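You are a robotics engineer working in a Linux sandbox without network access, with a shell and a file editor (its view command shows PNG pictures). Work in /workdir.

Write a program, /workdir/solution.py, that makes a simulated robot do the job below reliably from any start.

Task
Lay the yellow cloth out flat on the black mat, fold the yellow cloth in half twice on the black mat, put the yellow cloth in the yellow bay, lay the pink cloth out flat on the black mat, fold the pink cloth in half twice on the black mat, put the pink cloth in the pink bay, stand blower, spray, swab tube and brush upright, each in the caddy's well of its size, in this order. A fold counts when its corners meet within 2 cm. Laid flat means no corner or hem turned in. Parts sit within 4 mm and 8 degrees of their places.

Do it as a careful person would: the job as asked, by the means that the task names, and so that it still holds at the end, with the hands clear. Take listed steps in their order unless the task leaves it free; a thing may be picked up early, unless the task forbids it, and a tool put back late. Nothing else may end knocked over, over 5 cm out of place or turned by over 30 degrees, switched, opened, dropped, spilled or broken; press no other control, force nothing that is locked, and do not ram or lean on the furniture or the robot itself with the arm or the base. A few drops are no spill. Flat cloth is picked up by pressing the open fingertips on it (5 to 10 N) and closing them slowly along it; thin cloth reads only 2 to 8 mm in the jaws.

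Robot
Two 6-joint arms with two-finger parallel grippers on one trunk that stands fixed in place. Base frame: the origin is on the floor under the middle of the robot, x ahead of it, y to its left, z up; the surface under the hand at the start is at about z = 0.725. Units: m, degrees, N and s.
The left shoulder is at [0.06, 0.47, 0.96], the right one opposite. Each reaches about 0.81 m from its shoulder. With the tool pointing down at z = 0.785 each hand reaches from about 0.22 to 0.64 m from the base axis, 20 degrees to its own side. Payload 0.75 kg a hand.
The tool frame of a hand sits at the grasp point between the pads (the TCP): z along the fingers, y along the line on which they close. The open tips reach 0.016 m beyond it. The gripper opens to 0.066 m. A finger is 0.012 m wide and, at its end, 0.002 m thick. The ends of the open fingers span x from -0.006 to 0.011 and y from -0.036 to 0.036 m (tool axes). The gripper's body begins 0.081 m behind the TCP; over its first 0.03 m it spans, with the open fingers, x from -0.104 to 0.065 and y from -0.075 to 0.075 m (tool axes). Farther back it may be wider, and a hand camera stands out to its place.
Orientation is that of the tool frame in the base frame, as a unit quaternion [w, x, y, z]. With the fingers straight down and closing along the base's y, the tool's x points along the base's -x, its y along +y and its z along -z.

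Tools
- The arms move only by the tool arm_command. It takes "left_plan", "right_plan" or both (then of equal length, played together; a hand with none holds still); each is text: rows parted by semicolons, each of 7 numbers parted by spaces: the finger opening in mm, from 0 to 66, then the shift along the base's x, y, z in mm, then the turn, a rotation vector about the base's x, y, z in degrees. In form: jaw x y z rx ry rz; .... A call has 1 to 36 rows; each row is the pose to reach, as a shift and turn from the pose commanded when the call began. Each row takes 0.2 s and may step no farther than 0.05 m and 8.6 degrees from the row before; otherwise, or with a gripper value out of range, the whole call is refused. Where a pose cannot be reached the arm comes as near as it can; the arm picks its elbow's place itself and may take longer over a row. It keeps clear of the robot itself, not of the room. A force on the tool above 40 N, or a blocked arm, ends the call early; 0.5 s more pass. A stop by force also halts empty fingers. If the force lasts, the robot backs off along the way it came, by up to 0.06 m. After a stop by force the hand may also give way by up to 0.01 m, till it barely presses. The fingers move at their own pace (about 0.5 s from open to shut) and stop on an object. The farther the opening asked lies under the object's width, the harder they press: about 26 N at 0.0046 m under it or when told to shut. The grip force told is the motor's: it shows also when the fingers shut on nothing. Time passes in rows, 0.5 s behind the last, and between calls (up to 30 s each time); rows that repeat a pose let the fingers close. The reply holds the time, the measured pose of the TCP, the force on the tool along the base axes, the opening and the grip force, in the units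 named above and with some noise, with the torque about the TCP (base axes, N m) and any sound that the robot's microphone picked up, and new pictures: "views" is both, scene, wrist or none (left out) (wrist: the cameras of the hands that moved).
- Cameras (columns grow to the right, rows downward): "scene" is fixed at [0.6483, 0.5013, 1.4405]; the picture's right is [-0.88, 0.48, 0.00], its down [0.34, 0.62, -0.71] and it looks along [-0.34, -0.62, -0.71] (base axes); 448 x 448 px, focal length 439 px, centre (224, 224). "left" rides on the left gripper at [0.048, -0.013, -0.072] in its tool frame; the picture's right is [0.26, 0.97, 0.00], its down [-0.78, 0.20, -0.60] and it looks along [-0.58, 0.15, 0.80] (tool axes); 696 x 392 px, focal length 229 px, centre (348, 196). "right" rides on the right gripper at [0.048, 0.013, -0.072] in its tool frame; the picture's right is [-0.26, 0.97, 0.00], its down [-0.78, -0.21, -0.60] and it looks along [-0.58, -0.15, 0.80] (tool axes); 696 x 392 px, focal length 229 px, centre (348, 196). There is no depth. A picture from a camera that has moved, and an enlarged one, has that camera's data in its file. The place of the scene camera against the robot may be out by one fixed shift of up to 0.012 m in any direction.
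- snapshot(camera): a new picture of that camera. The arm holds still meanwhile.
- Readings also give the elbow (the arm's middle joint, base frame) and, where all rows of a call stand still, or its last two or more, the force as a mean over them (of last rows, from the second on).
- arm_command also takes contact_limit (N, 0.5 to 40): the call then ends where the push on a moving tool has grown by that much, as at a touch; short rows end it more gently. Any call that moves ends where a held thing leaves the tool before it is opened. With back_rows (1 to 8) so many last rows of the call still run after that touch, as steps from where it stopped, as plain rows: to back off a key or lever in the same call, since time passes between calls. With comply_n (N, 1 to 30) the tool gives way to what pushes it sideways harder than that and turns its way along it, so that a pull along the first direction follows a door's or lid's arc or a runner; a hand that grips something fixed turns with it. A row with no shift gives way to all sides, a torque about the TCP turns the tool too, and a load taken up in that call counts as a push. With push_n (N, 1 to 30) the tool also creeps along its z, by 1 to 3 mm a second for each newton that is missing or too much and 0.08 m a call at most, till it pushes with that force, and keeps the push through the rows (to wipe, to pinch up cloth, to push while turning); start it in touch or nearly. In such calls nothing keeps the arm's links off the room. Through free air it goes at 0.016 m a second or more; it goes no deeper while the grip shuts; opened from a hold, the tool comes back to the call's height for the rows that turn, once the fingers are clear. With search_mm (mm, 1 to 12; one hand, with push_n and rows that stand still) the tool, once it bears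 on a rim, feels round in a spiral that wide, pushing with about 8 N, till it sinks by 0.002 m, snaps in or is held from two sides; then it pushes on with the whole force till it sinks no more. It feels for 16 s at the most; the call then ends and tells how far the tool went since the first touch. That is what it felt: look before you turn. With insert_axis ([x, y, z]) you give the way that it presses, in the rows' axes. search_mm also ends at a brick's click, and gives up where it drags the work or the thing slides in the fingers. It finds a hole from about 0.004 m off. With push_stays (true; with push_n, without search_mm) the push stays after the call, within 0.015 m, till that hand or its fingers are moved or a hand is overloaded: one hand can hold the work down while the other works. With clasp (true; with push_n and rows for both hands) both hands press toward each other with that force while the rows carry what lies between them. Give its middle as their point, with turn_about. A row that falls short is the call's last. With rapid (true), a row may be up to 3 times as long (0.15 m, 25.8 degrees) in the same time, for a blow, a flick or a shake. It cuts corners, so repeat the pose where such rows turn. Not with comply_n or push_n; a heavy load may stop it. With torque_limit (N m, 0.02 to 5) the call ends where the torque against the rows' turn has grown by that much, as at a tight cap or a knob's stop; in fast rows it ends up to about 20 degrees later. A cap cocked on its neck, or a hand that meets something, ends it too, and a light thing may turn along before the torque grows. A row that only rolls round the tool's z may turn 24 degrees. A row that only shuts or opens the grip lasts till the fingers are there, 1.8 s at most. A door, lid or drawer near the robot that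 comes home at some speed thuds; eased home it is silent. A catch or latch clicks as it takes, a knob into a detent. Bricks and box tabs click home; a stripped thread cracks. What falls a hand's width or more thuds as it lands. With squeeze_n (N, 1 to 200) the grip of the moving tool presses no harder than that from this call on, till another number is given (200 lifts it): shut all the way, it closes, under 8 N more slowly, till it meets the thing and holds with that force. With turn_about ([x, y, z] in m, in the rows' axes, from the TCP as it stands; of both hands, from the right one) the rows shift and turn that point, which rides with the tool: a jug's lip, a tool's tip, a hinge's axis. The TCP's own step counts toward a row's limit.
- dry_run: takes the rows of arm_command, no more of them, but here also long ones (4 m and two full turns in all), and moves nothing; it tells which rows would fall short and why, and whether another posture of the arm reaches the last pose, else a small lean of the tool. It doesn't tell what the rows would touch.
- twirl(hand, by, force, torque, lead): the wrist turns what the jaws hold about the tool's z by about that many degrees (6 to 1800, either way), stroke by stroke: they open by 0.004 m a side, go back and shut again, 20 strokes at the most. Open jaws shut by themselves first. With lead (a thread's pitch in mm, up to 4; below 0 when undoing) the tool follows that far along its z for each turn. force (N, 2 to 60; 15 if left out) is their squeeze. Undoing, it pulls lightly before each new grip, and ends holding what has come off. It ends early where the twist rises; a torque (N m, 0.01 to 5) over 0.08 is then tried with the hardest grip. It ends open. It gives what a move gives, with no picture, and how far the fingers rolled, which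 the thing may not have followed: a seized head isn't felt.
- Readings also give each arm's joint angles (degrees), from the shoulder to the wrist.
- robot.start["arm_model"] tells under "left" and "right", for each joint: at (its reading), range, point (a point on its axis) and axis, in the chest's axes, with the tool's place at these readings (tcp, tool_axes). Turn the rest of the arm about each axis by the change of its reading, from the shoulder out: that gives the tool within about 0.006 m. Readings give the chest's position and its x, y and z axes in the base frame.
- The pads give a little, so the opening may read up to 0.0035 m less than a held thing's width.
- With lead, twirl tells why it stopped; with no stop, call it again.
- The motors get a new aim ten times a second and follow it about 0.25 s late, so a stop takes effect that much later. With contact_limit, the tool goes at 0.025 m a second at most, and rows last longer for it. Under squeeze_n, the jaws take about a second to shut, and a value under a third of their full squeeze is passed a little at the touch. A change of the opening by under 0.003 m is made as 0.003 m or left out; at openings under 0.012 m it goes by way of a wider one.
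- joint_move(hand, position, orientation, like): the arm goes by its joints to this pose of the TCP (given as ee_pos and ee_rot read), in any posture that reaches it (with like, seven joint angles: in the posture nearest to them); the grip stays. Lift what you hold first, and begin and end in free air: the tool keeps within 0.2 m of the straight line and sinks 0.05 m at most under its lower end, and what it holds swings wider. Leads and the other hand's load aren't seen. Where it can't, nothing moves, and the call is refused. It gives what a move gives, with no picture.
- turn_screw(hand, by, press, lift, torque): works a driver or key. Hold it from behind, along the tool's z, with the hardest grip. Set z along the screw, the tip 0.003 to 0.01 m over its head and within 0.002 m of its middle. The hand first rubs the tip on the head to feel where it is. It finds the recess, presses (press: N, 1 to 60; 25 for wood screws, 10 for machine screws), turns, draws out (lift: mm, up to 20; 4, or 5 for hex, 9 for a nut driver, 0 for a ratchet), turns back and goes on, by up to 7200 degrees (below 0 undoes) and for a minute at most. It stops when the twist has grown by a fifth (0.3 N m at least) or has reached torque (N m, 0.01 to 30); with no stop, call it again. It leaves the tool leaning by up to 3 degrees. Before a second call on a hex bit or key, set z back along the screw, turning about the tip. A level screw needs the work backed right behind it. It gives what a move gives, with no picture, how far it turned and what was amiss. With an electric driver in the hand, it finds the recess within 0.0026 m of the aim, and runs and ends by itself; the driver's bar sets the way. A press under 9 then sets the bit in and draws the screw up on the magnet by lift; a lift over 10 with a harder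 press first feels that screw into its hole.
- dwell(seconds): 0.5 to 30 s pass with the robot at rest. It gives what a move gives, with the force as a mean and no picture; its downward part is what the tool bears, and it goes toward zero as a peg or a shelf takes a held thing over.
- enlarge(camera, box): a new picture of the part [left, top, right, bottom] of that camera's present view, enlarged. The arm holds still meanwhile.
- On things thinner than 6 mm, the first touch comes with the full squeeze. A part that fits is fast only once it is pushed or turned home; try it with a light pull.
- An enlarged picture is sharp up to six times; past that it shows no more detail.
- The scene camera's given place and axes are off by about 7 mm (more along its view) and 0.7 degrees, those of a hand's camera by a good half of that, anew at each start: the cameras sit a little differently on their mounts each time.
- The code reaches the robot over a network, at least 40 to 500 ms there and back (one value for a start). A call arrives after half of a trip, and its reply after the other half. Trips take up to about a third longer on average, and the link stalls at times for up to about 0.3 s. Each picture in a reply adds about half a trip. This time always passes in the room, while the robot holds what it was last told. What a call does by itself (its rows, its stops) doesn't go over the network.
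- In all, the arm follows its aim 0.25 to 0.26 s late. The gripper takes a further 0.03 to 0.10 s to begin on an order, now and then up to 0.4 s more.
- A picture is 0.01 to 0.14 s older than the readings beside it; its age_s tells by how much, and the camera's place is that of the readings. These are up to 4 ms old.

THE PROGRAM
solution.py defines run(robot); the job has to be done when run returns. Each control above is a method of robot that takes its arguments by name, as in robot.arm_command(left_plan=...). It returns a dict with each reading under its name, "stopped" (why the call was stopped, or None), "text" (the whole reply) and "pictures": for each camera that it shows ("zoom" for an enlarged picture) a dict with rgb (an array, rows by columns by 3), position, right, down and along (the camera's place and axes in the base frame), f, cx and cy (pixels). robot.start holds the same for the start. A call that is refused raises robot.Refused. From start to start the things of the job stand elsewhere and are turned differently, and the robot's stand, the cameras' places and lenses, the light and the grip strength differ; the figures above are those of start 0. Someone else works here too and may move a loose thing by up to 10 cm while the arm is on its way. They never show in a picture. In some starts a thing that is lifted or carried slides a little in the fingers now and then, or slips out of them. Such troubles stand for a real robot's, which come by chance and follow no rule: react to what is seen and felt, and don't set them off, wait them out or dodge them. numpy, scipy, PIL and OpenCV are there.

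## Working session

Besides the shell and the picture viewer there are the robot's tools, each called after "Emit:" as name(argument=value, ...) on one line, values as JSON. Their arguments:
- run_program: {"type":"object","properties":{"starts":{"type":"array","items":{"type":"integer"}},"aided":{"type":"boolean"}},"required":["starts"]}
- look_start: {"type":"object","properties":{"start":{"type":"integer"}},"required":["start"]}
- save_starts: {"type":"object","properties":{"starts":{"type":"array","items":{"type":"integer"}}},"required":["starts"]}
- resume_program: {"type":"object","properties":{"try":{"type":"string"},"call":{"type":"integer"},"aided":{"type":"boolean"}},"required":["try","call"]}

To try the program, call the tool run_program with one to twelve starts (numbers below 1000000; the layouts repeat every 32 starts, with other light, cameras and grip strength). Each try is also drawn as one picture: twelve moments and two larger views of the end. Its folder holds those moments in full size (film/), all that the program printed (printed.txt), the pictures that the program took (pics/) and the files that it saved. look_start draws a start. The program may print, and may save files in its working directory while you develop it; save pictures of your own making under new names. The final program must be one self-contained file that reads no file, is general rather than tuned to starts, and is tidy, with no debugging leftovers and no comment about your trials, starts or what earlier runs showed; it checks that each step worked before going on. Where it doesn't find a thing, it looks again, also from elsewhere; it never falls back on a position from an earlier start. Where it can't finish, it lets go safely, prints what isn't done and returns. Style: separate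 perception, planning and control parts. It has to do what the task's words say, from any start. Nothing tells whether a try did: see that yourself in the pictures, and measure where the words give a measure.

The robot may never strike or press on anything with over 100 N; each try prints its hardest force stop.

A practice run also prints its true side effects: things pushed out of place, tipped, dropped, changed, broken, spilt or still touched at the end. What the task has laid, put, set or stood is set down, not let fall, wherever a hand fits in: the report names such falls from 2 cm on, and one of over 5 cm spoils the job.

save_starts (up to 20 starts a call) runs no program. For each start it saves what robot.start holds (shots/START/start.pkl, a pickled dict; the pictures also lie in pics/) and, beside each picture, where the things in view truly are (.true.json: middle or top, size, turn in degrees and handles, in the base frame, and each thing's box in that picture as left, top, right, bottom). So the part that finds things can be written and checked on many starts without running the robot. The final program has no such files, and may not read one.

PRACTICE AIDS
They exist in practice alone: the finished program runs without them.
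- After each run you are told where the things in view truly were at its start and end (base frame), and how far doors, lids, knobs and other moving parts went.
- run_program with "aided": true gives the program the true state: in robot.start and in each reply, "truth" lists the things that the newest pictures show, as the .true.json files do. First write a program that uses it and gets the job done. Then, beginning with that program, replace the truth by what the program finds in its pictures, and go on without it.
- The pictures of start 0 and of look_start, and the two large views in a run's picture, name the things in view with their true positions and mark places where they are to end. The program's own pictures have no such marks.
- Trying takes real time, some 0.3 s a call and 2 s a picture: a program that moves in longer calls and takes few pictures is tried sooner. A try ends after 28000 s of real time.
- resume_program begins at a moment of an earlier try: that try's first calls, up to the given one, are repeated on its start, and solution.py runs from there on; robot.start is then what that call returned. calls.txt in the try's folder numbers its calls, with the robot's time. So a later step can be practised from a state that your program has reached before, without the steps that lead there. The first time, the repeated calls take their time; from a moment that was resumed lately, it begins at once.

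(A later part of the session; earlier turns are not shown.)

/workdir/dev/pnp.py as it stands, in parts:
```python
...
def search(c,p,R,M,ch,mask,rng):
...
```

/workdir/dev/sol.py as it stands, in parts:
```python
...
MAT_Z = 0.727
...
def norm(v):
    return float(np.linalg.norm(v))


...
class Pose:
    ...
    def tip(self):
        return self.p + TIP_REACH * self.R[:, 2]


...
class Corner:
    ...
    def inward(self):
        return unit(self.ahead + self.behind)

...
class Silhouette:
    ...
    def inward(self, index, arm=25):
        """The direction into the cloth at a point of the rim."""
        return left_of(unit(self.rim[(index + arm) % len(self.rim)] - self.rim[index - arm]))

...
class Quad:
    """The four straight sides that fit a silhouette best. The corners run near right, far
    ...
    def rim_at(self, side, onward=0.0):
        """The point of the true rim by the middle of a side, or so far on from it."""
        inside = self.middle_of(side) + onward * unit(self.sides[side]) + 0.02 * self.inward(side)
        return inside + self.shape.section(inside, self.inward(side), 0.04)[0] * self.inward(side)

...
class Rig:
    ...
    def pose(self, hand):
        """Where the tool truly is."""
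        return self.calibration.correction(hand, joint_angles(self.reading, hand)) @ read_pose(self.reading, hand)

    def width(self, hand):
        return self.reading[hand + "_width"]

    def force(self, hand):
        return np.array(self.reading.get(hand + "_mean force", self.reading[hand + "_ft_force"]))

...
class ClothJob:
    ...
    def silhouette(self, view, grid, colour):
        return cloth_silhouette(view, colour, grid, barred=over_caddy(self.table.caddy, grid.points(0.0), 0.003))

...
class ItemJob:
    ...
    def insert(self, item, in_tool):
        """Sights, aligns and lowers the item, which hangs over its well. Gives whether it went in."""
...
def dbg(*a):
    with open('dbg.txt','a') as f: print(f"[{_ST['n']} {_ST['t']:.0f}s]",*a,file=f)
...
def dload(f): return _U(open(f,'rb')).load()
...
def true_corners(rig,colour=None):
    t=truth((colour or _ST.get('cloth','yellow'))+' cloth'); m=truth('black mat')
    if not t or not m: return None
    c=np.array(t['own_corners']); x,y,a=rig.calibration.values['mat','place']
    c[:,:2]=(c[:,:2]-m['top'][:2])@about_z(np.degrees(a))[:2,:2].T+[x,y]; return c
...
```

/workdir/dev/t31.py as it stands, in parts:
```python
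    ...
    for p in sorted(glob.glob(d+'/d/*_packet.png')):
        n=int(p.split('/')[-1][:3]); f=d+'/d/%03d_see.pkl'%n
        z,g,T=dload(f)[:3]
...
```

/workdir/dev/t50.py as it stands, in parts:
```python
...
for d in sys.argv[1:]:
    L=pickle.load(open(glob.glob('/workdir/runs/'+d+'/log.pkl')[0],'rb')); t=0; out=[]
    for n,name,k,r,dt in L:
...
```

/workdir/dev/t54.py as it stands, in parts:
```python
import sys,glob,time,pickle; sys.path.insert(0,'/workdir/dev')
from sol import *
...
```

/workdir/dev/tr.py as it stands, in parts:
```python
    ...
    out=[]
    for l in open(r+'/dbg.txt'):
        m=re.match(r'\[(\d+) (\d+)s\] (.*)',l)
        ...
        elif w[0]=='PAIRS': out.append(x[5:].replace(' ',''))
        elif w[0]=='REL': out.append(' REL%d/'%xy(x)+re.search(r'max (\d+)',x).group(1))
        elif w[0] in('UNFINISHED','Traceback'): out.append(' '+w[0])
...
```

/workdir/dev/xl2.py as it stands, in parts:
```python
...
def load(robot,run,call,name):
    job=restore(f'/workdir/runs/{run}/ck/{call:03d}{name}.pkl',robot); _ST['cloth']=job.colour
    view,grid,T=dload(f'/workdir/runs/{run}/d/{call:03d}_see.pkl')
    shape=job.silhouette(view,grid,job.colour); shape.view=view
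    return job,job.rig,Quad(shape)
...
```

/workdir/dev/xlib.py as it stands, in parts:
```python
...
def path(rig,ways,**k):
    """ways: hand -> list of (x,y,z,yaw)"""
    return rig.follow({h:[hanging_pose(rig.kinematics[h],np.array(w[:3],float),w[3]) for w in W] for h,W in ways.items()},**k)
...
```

View /workdir/view/a.png

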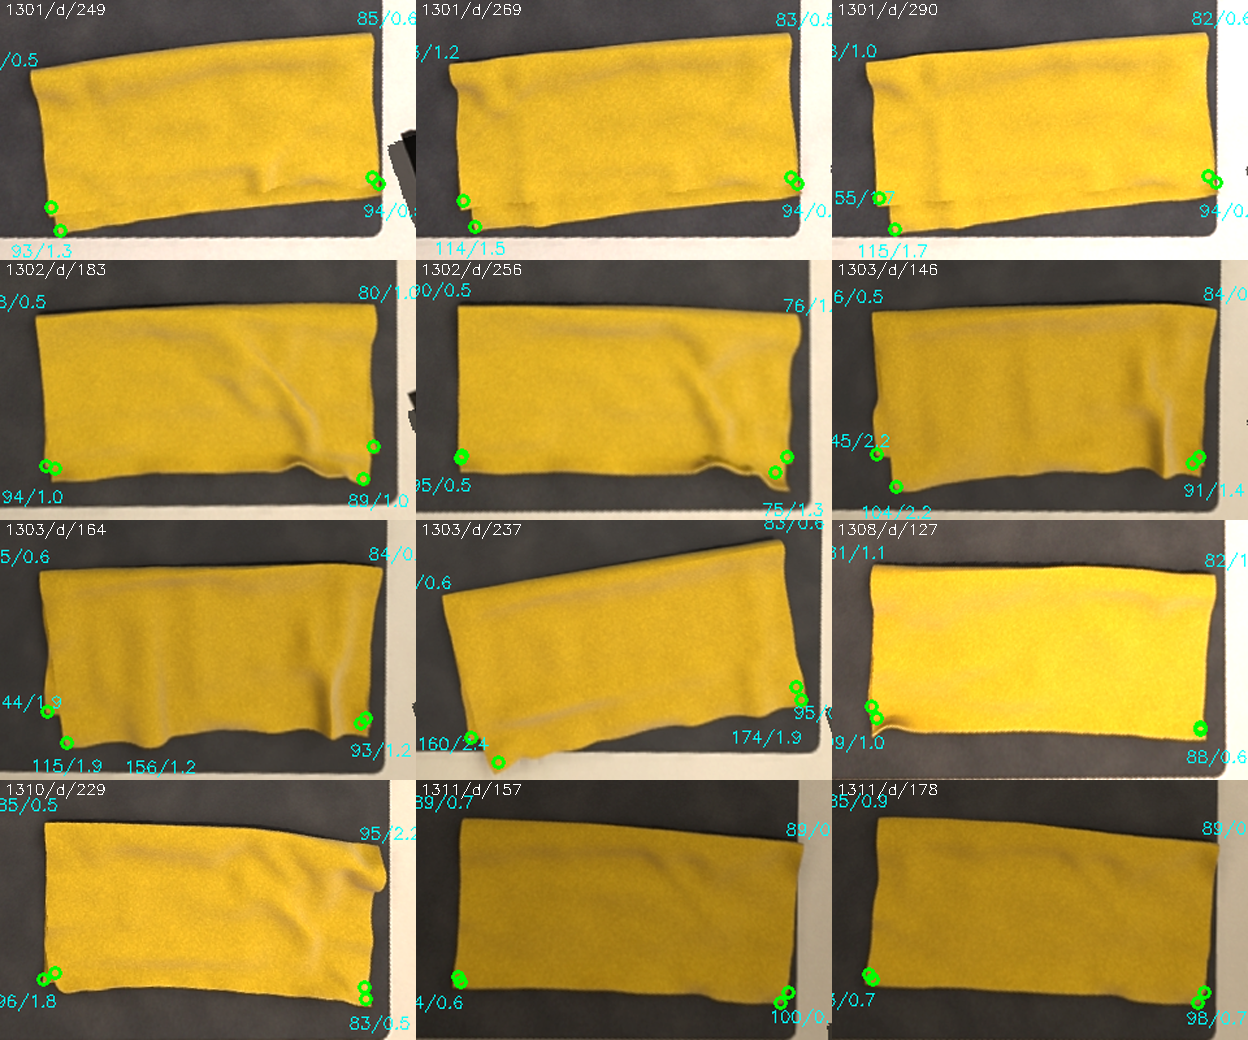

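View /workdir/view/b.png

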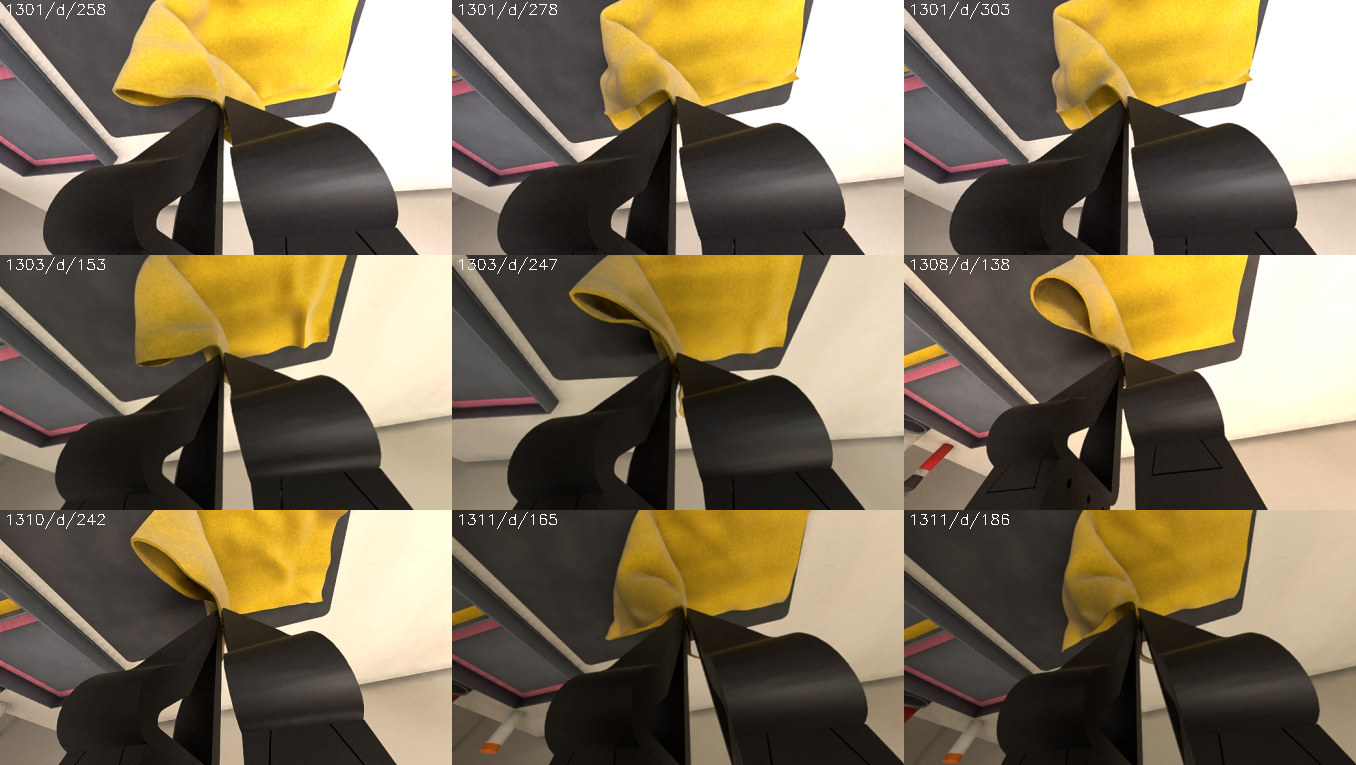

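```bash
cd /workdir; cat > dev/t55.py <<'EOF'
import sys,glob,time,pickle; sys.path.insert(0,'/workdir/dev')
from sol import *
import sol; sol.dbg=lambda *a:None
for r in sorted(glob.glob('/workdir/runs/08[2-9]*')):
    L=open(r+'/dbg.txt').read().split('\n')
    log=None
    for i,l in enumerate(L):
        if ' OFF strip' not in l: continue
        n=int(l[1:].split()[0]); blk=L[i+1:i+14]
        pr=[b for b in blk[:3] if "pressed {'right'" in b]
        if not pr or any(' see ' in b for b in blk[:blk.index(pr[0])]): continue
        try:
            job,_,T=dload(r+'/ck/%03dsee.pkl'%n); v,grid,_=dload(r+'/d/%03d_see.pkl'%n)
        except Exception as e: continue
        q=Quad(job.silhouette(v,grid,job.colour))
        log=log or {e[0]:e for e in pickle.load(open(r+'/log.pkl','rb'))}
        k=int(pr[0][1:].split()[0]); rig=job.rig; out=[]
        for kk in (k,k+1):
            rig.reading=log[kk][3]; p=rig.pose('right'); w=rig.width('right'); inw=q.inward(0); y=p.R[:,1]*np.sign(p.R[:2,1]@inw)
            outer=p.tip-y*w/2
            out+=['off %5.1f z %4.1f tilt %4.1f lean %3.0f F %4.1f w %4.1f |'%(1000*(outer[:2]-q.rim_at(0))@inw,1000*(outer[2]-MAT_Z),np.degrees(np.arcsin(y[2])),np.degrees(np.arcsin(p.R[2,0])),rig.force('right')[2],1000*w)]
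        res=[b for b in L[i+1:i+16] if 'REL' in b or 'lift2' in b][:2]
        res=' '.join(('L'+b.split()[-1]) if 'lift2' in b else 'max'+re.search(r'max (\d+)',b).group(1) for b in res)
        pairs=[b for b in L[i-6:i] if 'PAIRS' in b]
        print(r[-13:].replace('_start',' '),n,'x %.0f'%(1000*p.tip[0]),*out,res)
EOF
python3 dev/t55.py; wc -l /tmp/t54.txt
```

```text
084 1100 163 x 403 off  -5.9 z  0.8 tilt  7.1 lean   0 F  8.8 w 32.4 | off  21.7 z  1.6 tilt  7.3 lean   0 F 10.6 w  8.2 | max34 max30
084 1107 169 x 395 off  -6.2 z  0.5 tilt  7.5 lean   0 F  8.2 w 33.0 | off  26.8 z  2.4 tilt  7.5 lean  -0 F 10.4 w  3.0 | max37 max39
084 1107 357 x 487 off  -2.4 z  0.7 tilt  8.1 lean  -1 F  7.0 w 32.7 | off  25.7 z  2.6 tilt  8.0 lean  -1 F 10.5 w  2.7 | max13
084 1108 344 x 395 off  -3.2 z  0.7 tilt  7.8 lean  -1 F  9.3 w 33.0 | off  25.0 z  1.7 tilt  7.5 lean  -1 F 10.1 w  3.3 | max28
084 1110 228 x 402 off  -4.9 z  0.9 tilt  7.3 lean  -0 F  9.4 w 32.7 | off  28.7 z  3.2 tilt  8.0 lean  -1 F  6.6 w  2.7 | max16 max13
084 1111 236 x 394 off  -3.5 z  2.0 tilt  7.6 lean  -0 F  8.2 w 32.8 | off  26.3 z  3.7 tilt  7.3 lean  -1 F  9.0 w  2.7 | max14 max14
087 1204 234 x 401 off  -4.7 z  0.3 tilt  7.6 lean  -1 F  9.6 w 32.7 | off  23.4 z  1.8 tilt  7.6 lean  -1 F 15.3 w  2.7 | max33 max31
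087 1205 415 x 456 off  -3.9 z  4.1 tilt  7.8 lean  -0 F 10.0 w 33.0 | off  25.4 z  6.8 tilt  8.2 lean  -1 F 10.3 w  3.5 | max35 max35
087 1207 216 x 488 off  -4.0 z  1.0 tilt  7.1 lean  -1 F  7.2 w 32.6 | off  23.7 z  2.5 tilt  7.0 lean  -2 F  9.4 w  2.9 | max28 max29
087 1207 380 x 487 off  -3.2 z  0.9 tilt  7.7 lean  -1 F  9.6 w 32.9 | off  24.6 z  4.2 tilt  7.8 lean  -2 F  6.5 w  4.9 | max24 max24
087 1208 244 x 396 off  -5.6 z  1.1 tilt  7.8 lean  -0 F  8.2 w 32.9 | off  22.0 z  2.3 tilt  7.6 lean  -1 F  9.6 w  8.5 | max12 max10
087 1208 514 x 399 off  -5.7 z  1.0 tilt  7.7 lean  -0 F  9.1 w 32.6 | off  24.7 z  3.1 tilt  7.6 lean  -0 F  9.8 w  2.6 | max25 max26
087 1208 728 x 484 off  -3.7 z  0.9 tilt  7.5 lean  -0 F  8.8 w 32.9 | off  27.4 z  3.9 tilt  7.5 lean  -1 F  9.4 w  3.0 | max24 max26
087 1209 159 x 443 off  -4.8 z  0.4 tilt  8.1 lean  -1 F  9.2 w 32.3 | off  24.2 z  2.0 tilt  7.5 lean  -1 F  8.8 w  2.2 | max132
087 1209 562 x 437 off  -5.9 z  0.6 tilt  8.9 lean  -1 F  8.5 w 32.9 | off  25.8 z  1.8 tilt  9.0 lean  -1 F  9.4 w  2.0 | max159
087 1210 253 x 346 off  -3.6 z  1.8 tilt  7.7 lean  -0 F  9.4 w 32.8 | off  27.7 z  3.4 tilt  7.6 lean  -1 F  8.7 w  2.8 | max99
087 1211 142 x 490 off  -4.1 z  0.4 tilt  7.7 lean  -1 F  7.8 w 32.4 | off  20.4 z  1.8 tilt  7.6 lean  -1 F  6.2 w  7.1 | max171
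087 1215 148 x 502 off  -3.7 z  0.6 tilt  8.1 lean  -1 F  9.8 w 32.5 | off  22.3 z  2.3 tilt  8.0 lean  -1 F  8.1 w  2.7 | max35 max24
087 1215 410 x 496 off  -6.2 z  0.7 tilt  7.9 lean  -1 F  9.6 w 32.5 | off  16.9 z  2.0 tilt  7.8 lean  -1 F 11.3 w  2.7 | max156
087 1215 581 x 498 off  -3.1 z  0.8 tilt  8.0 lean  -1 F  9.0 w 32.3 | off  23.1 z  2.2 tilt  7.8 lean  -1 F  8.9 w  2.5 | max16 max17
088 1301 249 x 486 off  -4.7 z  2.8 tilt 10.6 lean  -0 F  8.7 w 32.8 | off  26.3 z  4.2 tilt 10.4 lean  -0 F  6.2 w  2.7 | L0.44 L0.17
088 1301 269 x 488 off  -4.2 z  2.7 tilt 11.3 lean  -0 F  9.2 w 32.8 | off  21.5 z  3.6 tilt 11.2 lean  -0 F  8.1 w  7.0 | L0.17 L0.22
088 1301 290 x 489 off  -5.8 z  2.7 tilt 10.9 lean   0 F  8.1 w 33.0 | off  27.4 z  4.3 tilt 10.9 lean  -1 F  5.9 w  1.5 | L0.22
088 1303 146 x 512 off  -4.2 z  0.7 tilt 11.0 lean  -2 F  9.6 w 32.8 | off  18.8 z  1.6 tilt 10.5 lean  -2 F  8.0 w  8.4 | L0.28
088 1303 237 x 534 off  -5.9 z  0.2 tilt 11.4 lean  -1 F  7.6 w 32.4 | off  23.5 z  2.0 tilt 10.9 lean  -1 F  5.7 w  2.2 | L0.00 max26
088 1308 127 x 506 off  -3.3 z  1.3 tilt 11.6 lean  -1 F  9.9 w 32.8 | off  23.9 z  3.5 tilt 11.4 lean  -1 F  8.3 w  2.7 | L0.00 max20
088 1310 229 x 508 off  -3.3 z  1.2 tilt 12.0 lean  -1 F  5.7 w 32.8 | off  20.5 z  2.4 tilt 11.6 lean  -1 F  9.8 w  2.6 | L0.00 max25
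088 1311 157 x 501 off  -4.5 z  1.0 tilt 10.0 lean   0 F  8.5 w 32.6 | off  23.5 z  2.9 tilt  9.8 lean  -0 F  9.0 w  2.1 | L0.17 L0.06
088 1311 178 x 499 off  -5.3 z  1.0 tilt 11.3 lean  -0 F  9.4 w 33.3 | off  27.4 z  2.5 tilt 11.1 lean  -0 F 11.8 w  1.8 | L0.06 max143
64 /tmp/t54.txt
```

```bash
cd /workdir; cat > dev/t56.py <<'EOF'
import sys,glob,time,pickle; sys.path.insert(0,'/workdir/dev')
from sol import *
for r in sorted(glob.glob('/workdir/runs/08[0-9]*')):
    L=open(r+'/dbg.txt').read().split('\n')
    for i,l in enumerate(L):
        if ' OFF strip' not in l: continue
        n=int(l[1:].split()[0])
        try: v,grid,T=dload(r+'/d/%03d_see.pkl'%n)
        except Exception: continue
        col=[b.split()[3] for b in L[:i] if ' see ' in b][-1]
        c=np.array(T[col+' cloth']['own_corners']); c=c[np.argsort(c[:,1])]; out=[]
        for p in (c[:2],c[2:]):
            p=p[np.argsort(p[:,2])]; out.append(np.round(1000*(p[1]-p[0])).astype(int).tolist()+[int(1000*p[0,2]-728)])
        res=[b for b in L[i+1:i+16] if 'REL' in b or 'lift2' in b][:2]
        print(r[-13:].replace('_start',' '),n,'right',out[0],'left',out[1],' '.join(('L'+b.split()[-1]) if 'lift2' in b else b.split('REL')[1].split(' [0.')[0] for b in res))
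EOF
python3 dev/t56.py; awk '{print}' /tmp/t54.txt | cut -c1-230 | awk '$0 ~ /m 0\.[0-7].*m 0\.[0-7]/' | head -40
```

```text
/081 900 283 right [4, 6, 6, 3] left [-2, 1, 16, 1]  [[1, 2, 10], [-1, 0, 11], [-4, -10, 20]] max 23  [[1, 1, 8], [-1, 0, 9], [-4, -6, 19]] max 20
/081 904 207 right [0, 7, 9, 5] left [-6, 2, 12, 8]  [[-10, 13, 4], [-13, 16, 9], [-2, -8, 17]] max 28  [[-9, 11, 4], [-11, 14, 7], [0, -6, 13]] max 24
/081 906 256 right [-20, -5, 1, 0] left [6, -4, 4, 0] 
/081 907 160 right [13, 8, 6, 11] left [4, 0, 6, 4]  [[2, 0, 3], [-27, -1, 8], [-4, 1, 10]] max 29  [[2, 0, 3], [-4, 2, 9], [-16, 4, 9]] max 19
/081 910 202 right [-32, -8, 5, 10] left [0, 11, 5, 0]  [[0, 11, 1], [-9, 3, 3], [-28, 1, 17]] max 34  [[3, 6, 1], [0, 12, 1], [-26, 2, 14]] max 32
084 1100 163 right [12, -14, 11, 0] left [2, -2, 3, 3]  [[3, -3, 2], [-2, 14, 8], [-9, -19, 15]] max 34  [[3, -3, 2], [-3, 16, 10], [-2, -13, 18]] max 30
084 1103 168 right [0, 10, 12, 8] left [4, 3, 5, 1] 
084 1103 307 right [-11, -10, 7, 8] left [7, -19, 9, 1] 
084 1106 270 right [-7, -19, 14, 0] left [24, -20, 15, 0] 
084 1107 169 right [2, 3, 4, 0] left [-11, -2, 2, 9]  [[10, -8, 1], [-1, 27, 4], [3, 10, 12]] max 37  [[9, -8, 1], [-2, 29, 6], [4, 16, 7]] max 39
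084 1107 357 right [3, 1, 0, 2] left [0, 1, 11, 1]  [[0, 2, 8], [-10, 1, 8], [-6, 5, 9]] max 13
084 1108 344 right [0, 9, 16, 0] left [-4, 5, 13, 5]  [[-6, 2, 1], [-1, 7, 2], [-13, 3, 25]] max 28
084 1110 228 right [-9, 5, 17, 4] left [-4, 1, 12, 0]  [[0, 2, 1], [-5, 4, 2], [-11, 2, 12]] max 16  [[0, 4, 1], [-2, 5, 2], [-8, 5, 9]] max 13
084 1111 236 right [-1, 2, 6, 12] left [-7, 0, 22, 0]  [[3, -12, 0], [4, -9, 1], [-2, -11, 8]] max 14  [[0, -14, 0], [0, -11, 2], [-1, -9, 5]] max 14
087 1204 155 right [2, -8, 11, 3] left [33, -11, 1, 0] 
087 1204 234 right [-37, -9, 1, 9] left [-1, 11, 6, 0]  [[-13, -13, 0], [-13, -1, 4], [-31, -3, 10]] max 33  [[-14, -12, 0], [-13, 0, 3], [-30, 2, 7]] max 31
087 1205 279 right [10, -6, 10, 5] left [1, -14, 23, 0] 
087 1205 415 right [8, -3, 11, 9] left [-3, -3, 25, 0]  [[-20, 17, 2], [6, -4, 11], [-27, -9, 13]] max 35  [[-21, 17, 2], [7, -3, 9], [-25, -11, 10]] max 35
087 1206 723 right [9, 15, 13, 0] left [26, -37, 20, 0] 
087 1207 216 right [-19, 0, 14, 2] left [-1, 0, 11, 0]  [[-18, 21, 4], [-3, 1, 10], [-18, 10, 19]] max 28  [[-17, 21, 0], [-1, 1, 8], [-17, 17, 17]] max 29
087 1207 380 right [2, 4, 15, 0] left [-24, 0, 14, 0]  [[2, 1, 8], [-22, 1, 8], [-7, -6, 18]] max 24  [[3, 1, 5], [-21, 1, 7], [-3, -6, 18]] max 24
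087 1208 244 right [0, 1, 8, 11] left [-3, 1, 0, 4]  [[-2, 2, 0], [-7, -3, 4], [-3, -8, 7]] max 12  [[-2, 2, 0], [-1, -3, 4], [-1, -7, 5]] max 10
087 1208 514 right [-1, 5, 6, 11] left [5, 0, 3, 10]  [[22, 1, 3], [25, 0, 5], [17, -4, 5]] max 25  [[23, 6, 0], [26, 5, 1], [21, 2, 2]] max 26
087 1208 728 right [0, 8, 10, 6] left [-4, -5, 12, 9]  [[7, 23, 0], [3, 0, 2], [6, 6, 9]] max 24  [[-9, -24, 1], [-6, -24, 3], [-2, -8, 6]] max 26
087 1209 159 right [-3, -2, 7, 1] left [-6, -5, 14, 3]  [[-20, 121, 3], [-33, 128, 6], [-25, 110, 16]] max 132
087 1209 476 right [7, 20, 15, 0] left [11, -17, 9, 0] 
087 1209 562 right [-6, 4, 0, 0] left [-3, -7, 13, 4]  [[12, -159, 0], [2, -5, 11], [-2, -6, 15]] max 159
087 1210 253 right [4, -6, 5, 5] left [1, -5, 9, 0]  [[1, -5, 6], [-8, 16, 8], [-67, -63, 13]] max 99
087 1211 142 right [-3, -3, 11, 6] left [-6, -7, 16, 0]  [[-15, -4, 4], [7, -171, 4], [-5, -4, 12]] max 171
087 1211 335 right [-25, 1, 3, 13] left [9, -9, 3, 11] 
087 1214 293 right [5, -7, 4, 6] left [2, -15, 20, 0] 
087 1215 148 right [-1, 12, 10, 2] left [-6, 4, 15, 0]  [[-4, 5, 3], [3, 1, 5], [-19, -1, 29]] max 35  [[-3, 10, 1], [3, 3, 5], [-14, 2, 20]] max 24
087 1215 410 right [-3, -3, 15, 0] left [-2, -6, 10, 0]  [[26, -154, 5], [-2, -5, 9], [-6, -5, 9]] max 156
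087 1215 581 right [0, -2, 17, 0] left [-8, -3, 14, 0]  [[1, -1, 3], [2, 12, 4], [3, 5, 15]] max 16  [[-1, 1, 2], [2, 14, 3], [1, 8, 15]] max 17
088 1301 249 right [-18, -7, 9, 0] left [5, 5, 9, 2] L0.44 L0.17
088 1301 269 right [-20, -9, 10, 0] left [5, 5, 9, 2] L0.17 L0.22
088 1301 290 right [-24, -12, 6, 0] left [5, 6, 10, 2] L0.22
088 1302 183 right [2, 7, 13, 1] left [-25, 8, 1, 7] 
088 1302 256 right [2, -1, 13, 2] left [12, -9, 14, 6] 
088 1303 146 right [25, 15, 2, 0] left [5, -5, 4, 9] L0.28
088 1303 164 right [24, 15, 1, 0] left [4, -4, 5, 9] 
088 1303 237 right [18, 21, 13, 1] left [10, 4, 9, 1] L0.00  [[22, 2, 0], [8, 5, 10], [2, -5, 15]] max 26
088 1308 127 right [9, 4, 10, 7] left [-2, 0, 3, 8] L0.00  [[0, 1, 2], [0, 9, 9], [-13, 4, 14]] max 20
088 1310 229 right [-4, 9, 3, 4] left [9, 1, 6, 3] L0.00  [[10, 1, 6], [0, -3, 13], [-10, -7, 18]] max 25
088 1311 157 right [-4, -2, 4, 7] left [8, -5, 2, 0] L0.17 L0.06
088 1311 178 right [-4, -3, 5, 6] left [8, -5, 3, 0] L0.06  [[-18, 135, 0], [-25, 141, 0], [-23, 136, 6]] max 143
087_start1204/d/807_over.pkl brush 0 guess [-2, 1, -3] [0, 1, -3] m 0.71 seen 0.33 sharp 0.71 n 4098 col 0.97 [-1, 1, 0] m 0.00 seen 0.30 sharp 0.85 n 4481 col 0.96
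087_start1205/d/778_over.pkl blower 1 guess [-1, 4, -1] [1, 3, -2] m 0.70 seen 0.64 sharp 0.70 n 12753 col 0.96 [2, 4, -2] m 0.63 seen 0.65 sharp 0.63 n 11956 col 0.97
087_start1205/d/781_over.pkl blower 0 guess [-2, 6, -1] [0, 5, -2] m 0.66 seen 0.63 sharp 0.66 n 14945 col 0.97 [1, 5, -2] m 0.65 seen 0.64 sharp 0.65 n 13975 col 0.98
087_start1205/d/784_over.pkl blower 0 guess [-2, 5, -1] [0, 4, -1] m 0.59 seen 0.63 sharp 0.59 n 14086 col 0.95 [2, 5, -3] m 0.72 seen 0.64 sharp 0.72 n 12954 col 0.98
087_start1205/d/787_over.pkl blower 0 guess [-2, 4, -1] [1, 4, -2] m 0.78 seen 0.64 sharp 0.78 n 11533 col 0.97 [1, 4, -1] m 0.70 seen 0.63 sharp 0.70 n 10863 col 0.97
087_start1209/d/735_over.pkl swab tube 1 guess [-1, -1, -2] [1, 0, -1] m 0.00 seen 0.29 sharp 0.67 n 3630 col 0.82 [-15, 2, -16] m 0.46 seen 0.49 sharp 0.49 n 3898 col 0.37
087_start1209/d/738_over.pkl swab tube 0 guess [-1, -1, -2] [1, 0, 1] m 0.00 seen 0.28 sharp 0.74 n 4558 col 0.87 [0, 0, 4] m 0.00 seen 0.25 sharp 0.92 n 4363 col 0.91
087_start1209/d/741_over.pkl swab tube 1 guess [-2, -1, -2] [1, 0, -2] m 0.64 seen 0.30 sharp 0.64 n 4673 col 0.77 [-5, 2, 2] m 0.00 seen 0.29 sharp 0.76 n 3912 col 0.99
087_start1209/d/744_over.pkl swab tube 0 guess [-2, -1, -2] [0, 0, -1] m 0.00 seen 0.30 sharp 0.64 n 3497 col 0.78 [0, 0, 2] m 0.00 seen 0.28 sharp 0.78 n 3828 col 0.76
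087_start1210/d/717_over.pkl blower 1 guess [-1, 1, -1] [-2, 3, 2] m 0.57 seen 0.66 sharp 0.57 n 12350 col 0.87 [4, 2, -14] m 0.61 seen 0.77 sharp 0.61 n 8600 col 0.96
087_start1210/d/781_over.pkl swab tube 1 guess [-1, 0, 0] [2, 2, 0] m 0.70 seen 0.38 sharp 0.70 n 10871 col 0.93 [-10, 4, -3] m 0.57 seen 0.45 sharp 0.57 n 9154 col 1.00
087_start1212/d/718_over.pkl blower 1 guess [-1, 0, 0] [-1, 2, 1] m 0.52 seen 0.69 sharp 0.52 n 12390 col 0.87 [6, 2, -19] m 0.68 seen 0.77 sharp 0.68 n 7749 col 0.98
087_start1212/d/721_over.pkl blower 1 guess [-2, 0, 0] [-2, 2, 1] m 0.52 seen 0.69 sharp 0.52 n 13578 col 0.88 [2, 2, -9] m 0.69 seen 0.74 sharp 0.69 n 10165 col 0.97
087_start1212/d/724_over.pkl blower 1 guess [-2, 0, 0] [-2, 1, 1] m 0.48 seen 0.69 sharp 0.48 n 13749 col 0.87 [1, 2, -9] m 0.70 seen 0.74 sharp 0.70 n 10282 col 0.97
087_start1212/d/727_over.pkl blower 1 guess [-1, 0, 0] [-1, 1, 1] m 0.53 seen 0.67 sharp 0.53 n 11305 col 0.87 [3, 2, -10] m 0.62 seen 0.74 sharp 0.62 n 7860 col 0.97
087_start1212/d/753_over.pkl blower 0 guess [-1, 1, 0] [-2, 2, 1] m 0.48 seen 0.68 sharp 0.48 n 12260 col 0.87 [2, 3, -10] m 0.65 seen 0.74 sharp 0.65 n 8830 col 0.97
087_start1212/d/756_over.pkl blower 1 guess [-2, 0, 0] [-2, 2, 0] m 0.54 seen 0.69 sharp 0.54 n 13813 col 0.89 [1, 2, -10] m 0.67 seen 0.74 sharp 0.67 n 10188 col 0.97
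087_start1212/d/759_over.pkl blower 1 guess [-2, 1, 0] [-3, 2, 1] m 0.53 seen 0.68 sharp 0.53 n 13999 col 0.87 [1, 3, -10] m 0.70 seen 0.74 sharp 0.70 n 10228 col 0.97
087_start1212/d/762_over.pkl blower 1 guess [-2, 1, 0] [-3, 2, 0] m 0.49 seen 0.69 sharp 0.49 n 11010 col 0.88 [1, 3, -10] m 0.64 seen 0.73 sharp 0.64 n 8193 col 0.97
087_start1212/d/790_over.pkl blower 1 guess [0, 0, 0] [-1, 1, 0] m 0.53 seen 0.69 sharp 0.53 n 12461 col 0.86 [2, 2, -10] m 0.70 seen 0.75 sharp 0.70 n 9320 col 0.97
087_start1212/d/793_over.pkl blower 1 guess [-1, 0, 1] [-2, 1, 1] m 0.52 seen 0.70 sharp 0.52 n 14014 col 0.86 [1, 3, -10] m 0.68 seen 0.76 sharp 0.68 n 10611 col 0.97
087_start1212/d/796_over.pkl blower 1 guess [-1, 0, 1] [-2, 1, 1] m 0.47 seen 0.69 sharp 0.47 n 13338 col 0.86 [2, 2, -11] m 0.63 seen 0.75 sharp 0.63 n 9773 col 0.97
087_start1212/d/799_over.pkl blower 1 guess [-1, 1, 1] [-2, 2, 1] m 0.52 seen 0.68 sharp 0.52 n 11067 col 0.86 [1, 3, -10] m 0.69 seen 0.74 sharp 0.69 n 8432 col 0.98
```

```bash
cd /workdir; wc -l /tmp/t54.txt; python3 - <<'EOF'
import re,numpy as np
for l in open('/tmp/t54.txt'):
    v=[eval(x) for x in re.findall(r'\[[-\d, ]+\]',l)]; m=re.findall(r'm ([\d.]+) seen ([\d.]+) sharp ([\d.]+)',l)
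    if len(v)==3 and (np.linalg.norm(v[0])>6 or np.linalg.norm(v[1])>5.5): print(l.strip()[:200])
EOF
ls -d runs/0*/d/*_over.pkl | cut -d_ -f1 | uniq -c
```

```text
64 /tmp/t54.txt
087_start1205/d/781_over.pkl blower 0 guess [-2, 6, -1] [0, 5, -2] m 0.66 seen 0.63 sharp 0.66 n 14945 col 0.97 [1, 5, -2] m 0.65 seen 0.64 sharp 0.65 n 13975 col 0.98
087_start1205/d/844_over.pkl swab tube 1 guess [3, 6, 0] [3, 7, 0] m 0.98 seen 0.39 sharp 0.98 n 13394 col 0.99 [2, 7, 4] m 0.75 seen 0.38 sharp 0.75 n 14486 col 0.92
087_start1207/d/790_over.pkl blower 0 guess [-1, 3, -2] [1, 2, -6] m 0.90 seen 0.71 sharp 0.90 n 12113 col 0.98 [1, 3, -6] m 0.94 seen 0.72 sharp 0.94 n 12129 col 0.98
087_start1213/d/717_over.pkl blower 1 guess [2, 7, 0] [0, 6, -2] m 0.92 seen 0.74 sharp 0.92 n 11330 col 0.99 [2, 5, -10] m 0.82 seen 0.77 sharp 0.82 n 9869 col 0.99
087_start1213/d/779_over.pkl swab tube 1 guess [6, 6, -1] [2, 5, 1] m 0.99 seen 0.49 sharp 0.99 n 19584 col 0.99 [3, 4, -1] m 0.61 seen 0.59 sharp 0.61 n 17864 col 0.99
087_start1215/d/735_over.pkl blower 0 guess [1, -1, 1] [0, -1, -6] m 0.92 seen 0.60 sharp 0.92 n 9828 col 0.99 [0, -1, -6] m 0.91 seen 0.60 sharp 0.91 n 9816 col 0.99
     10 runs/046
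     11 runs/047
     20 runs/048
     64 runs/087
```

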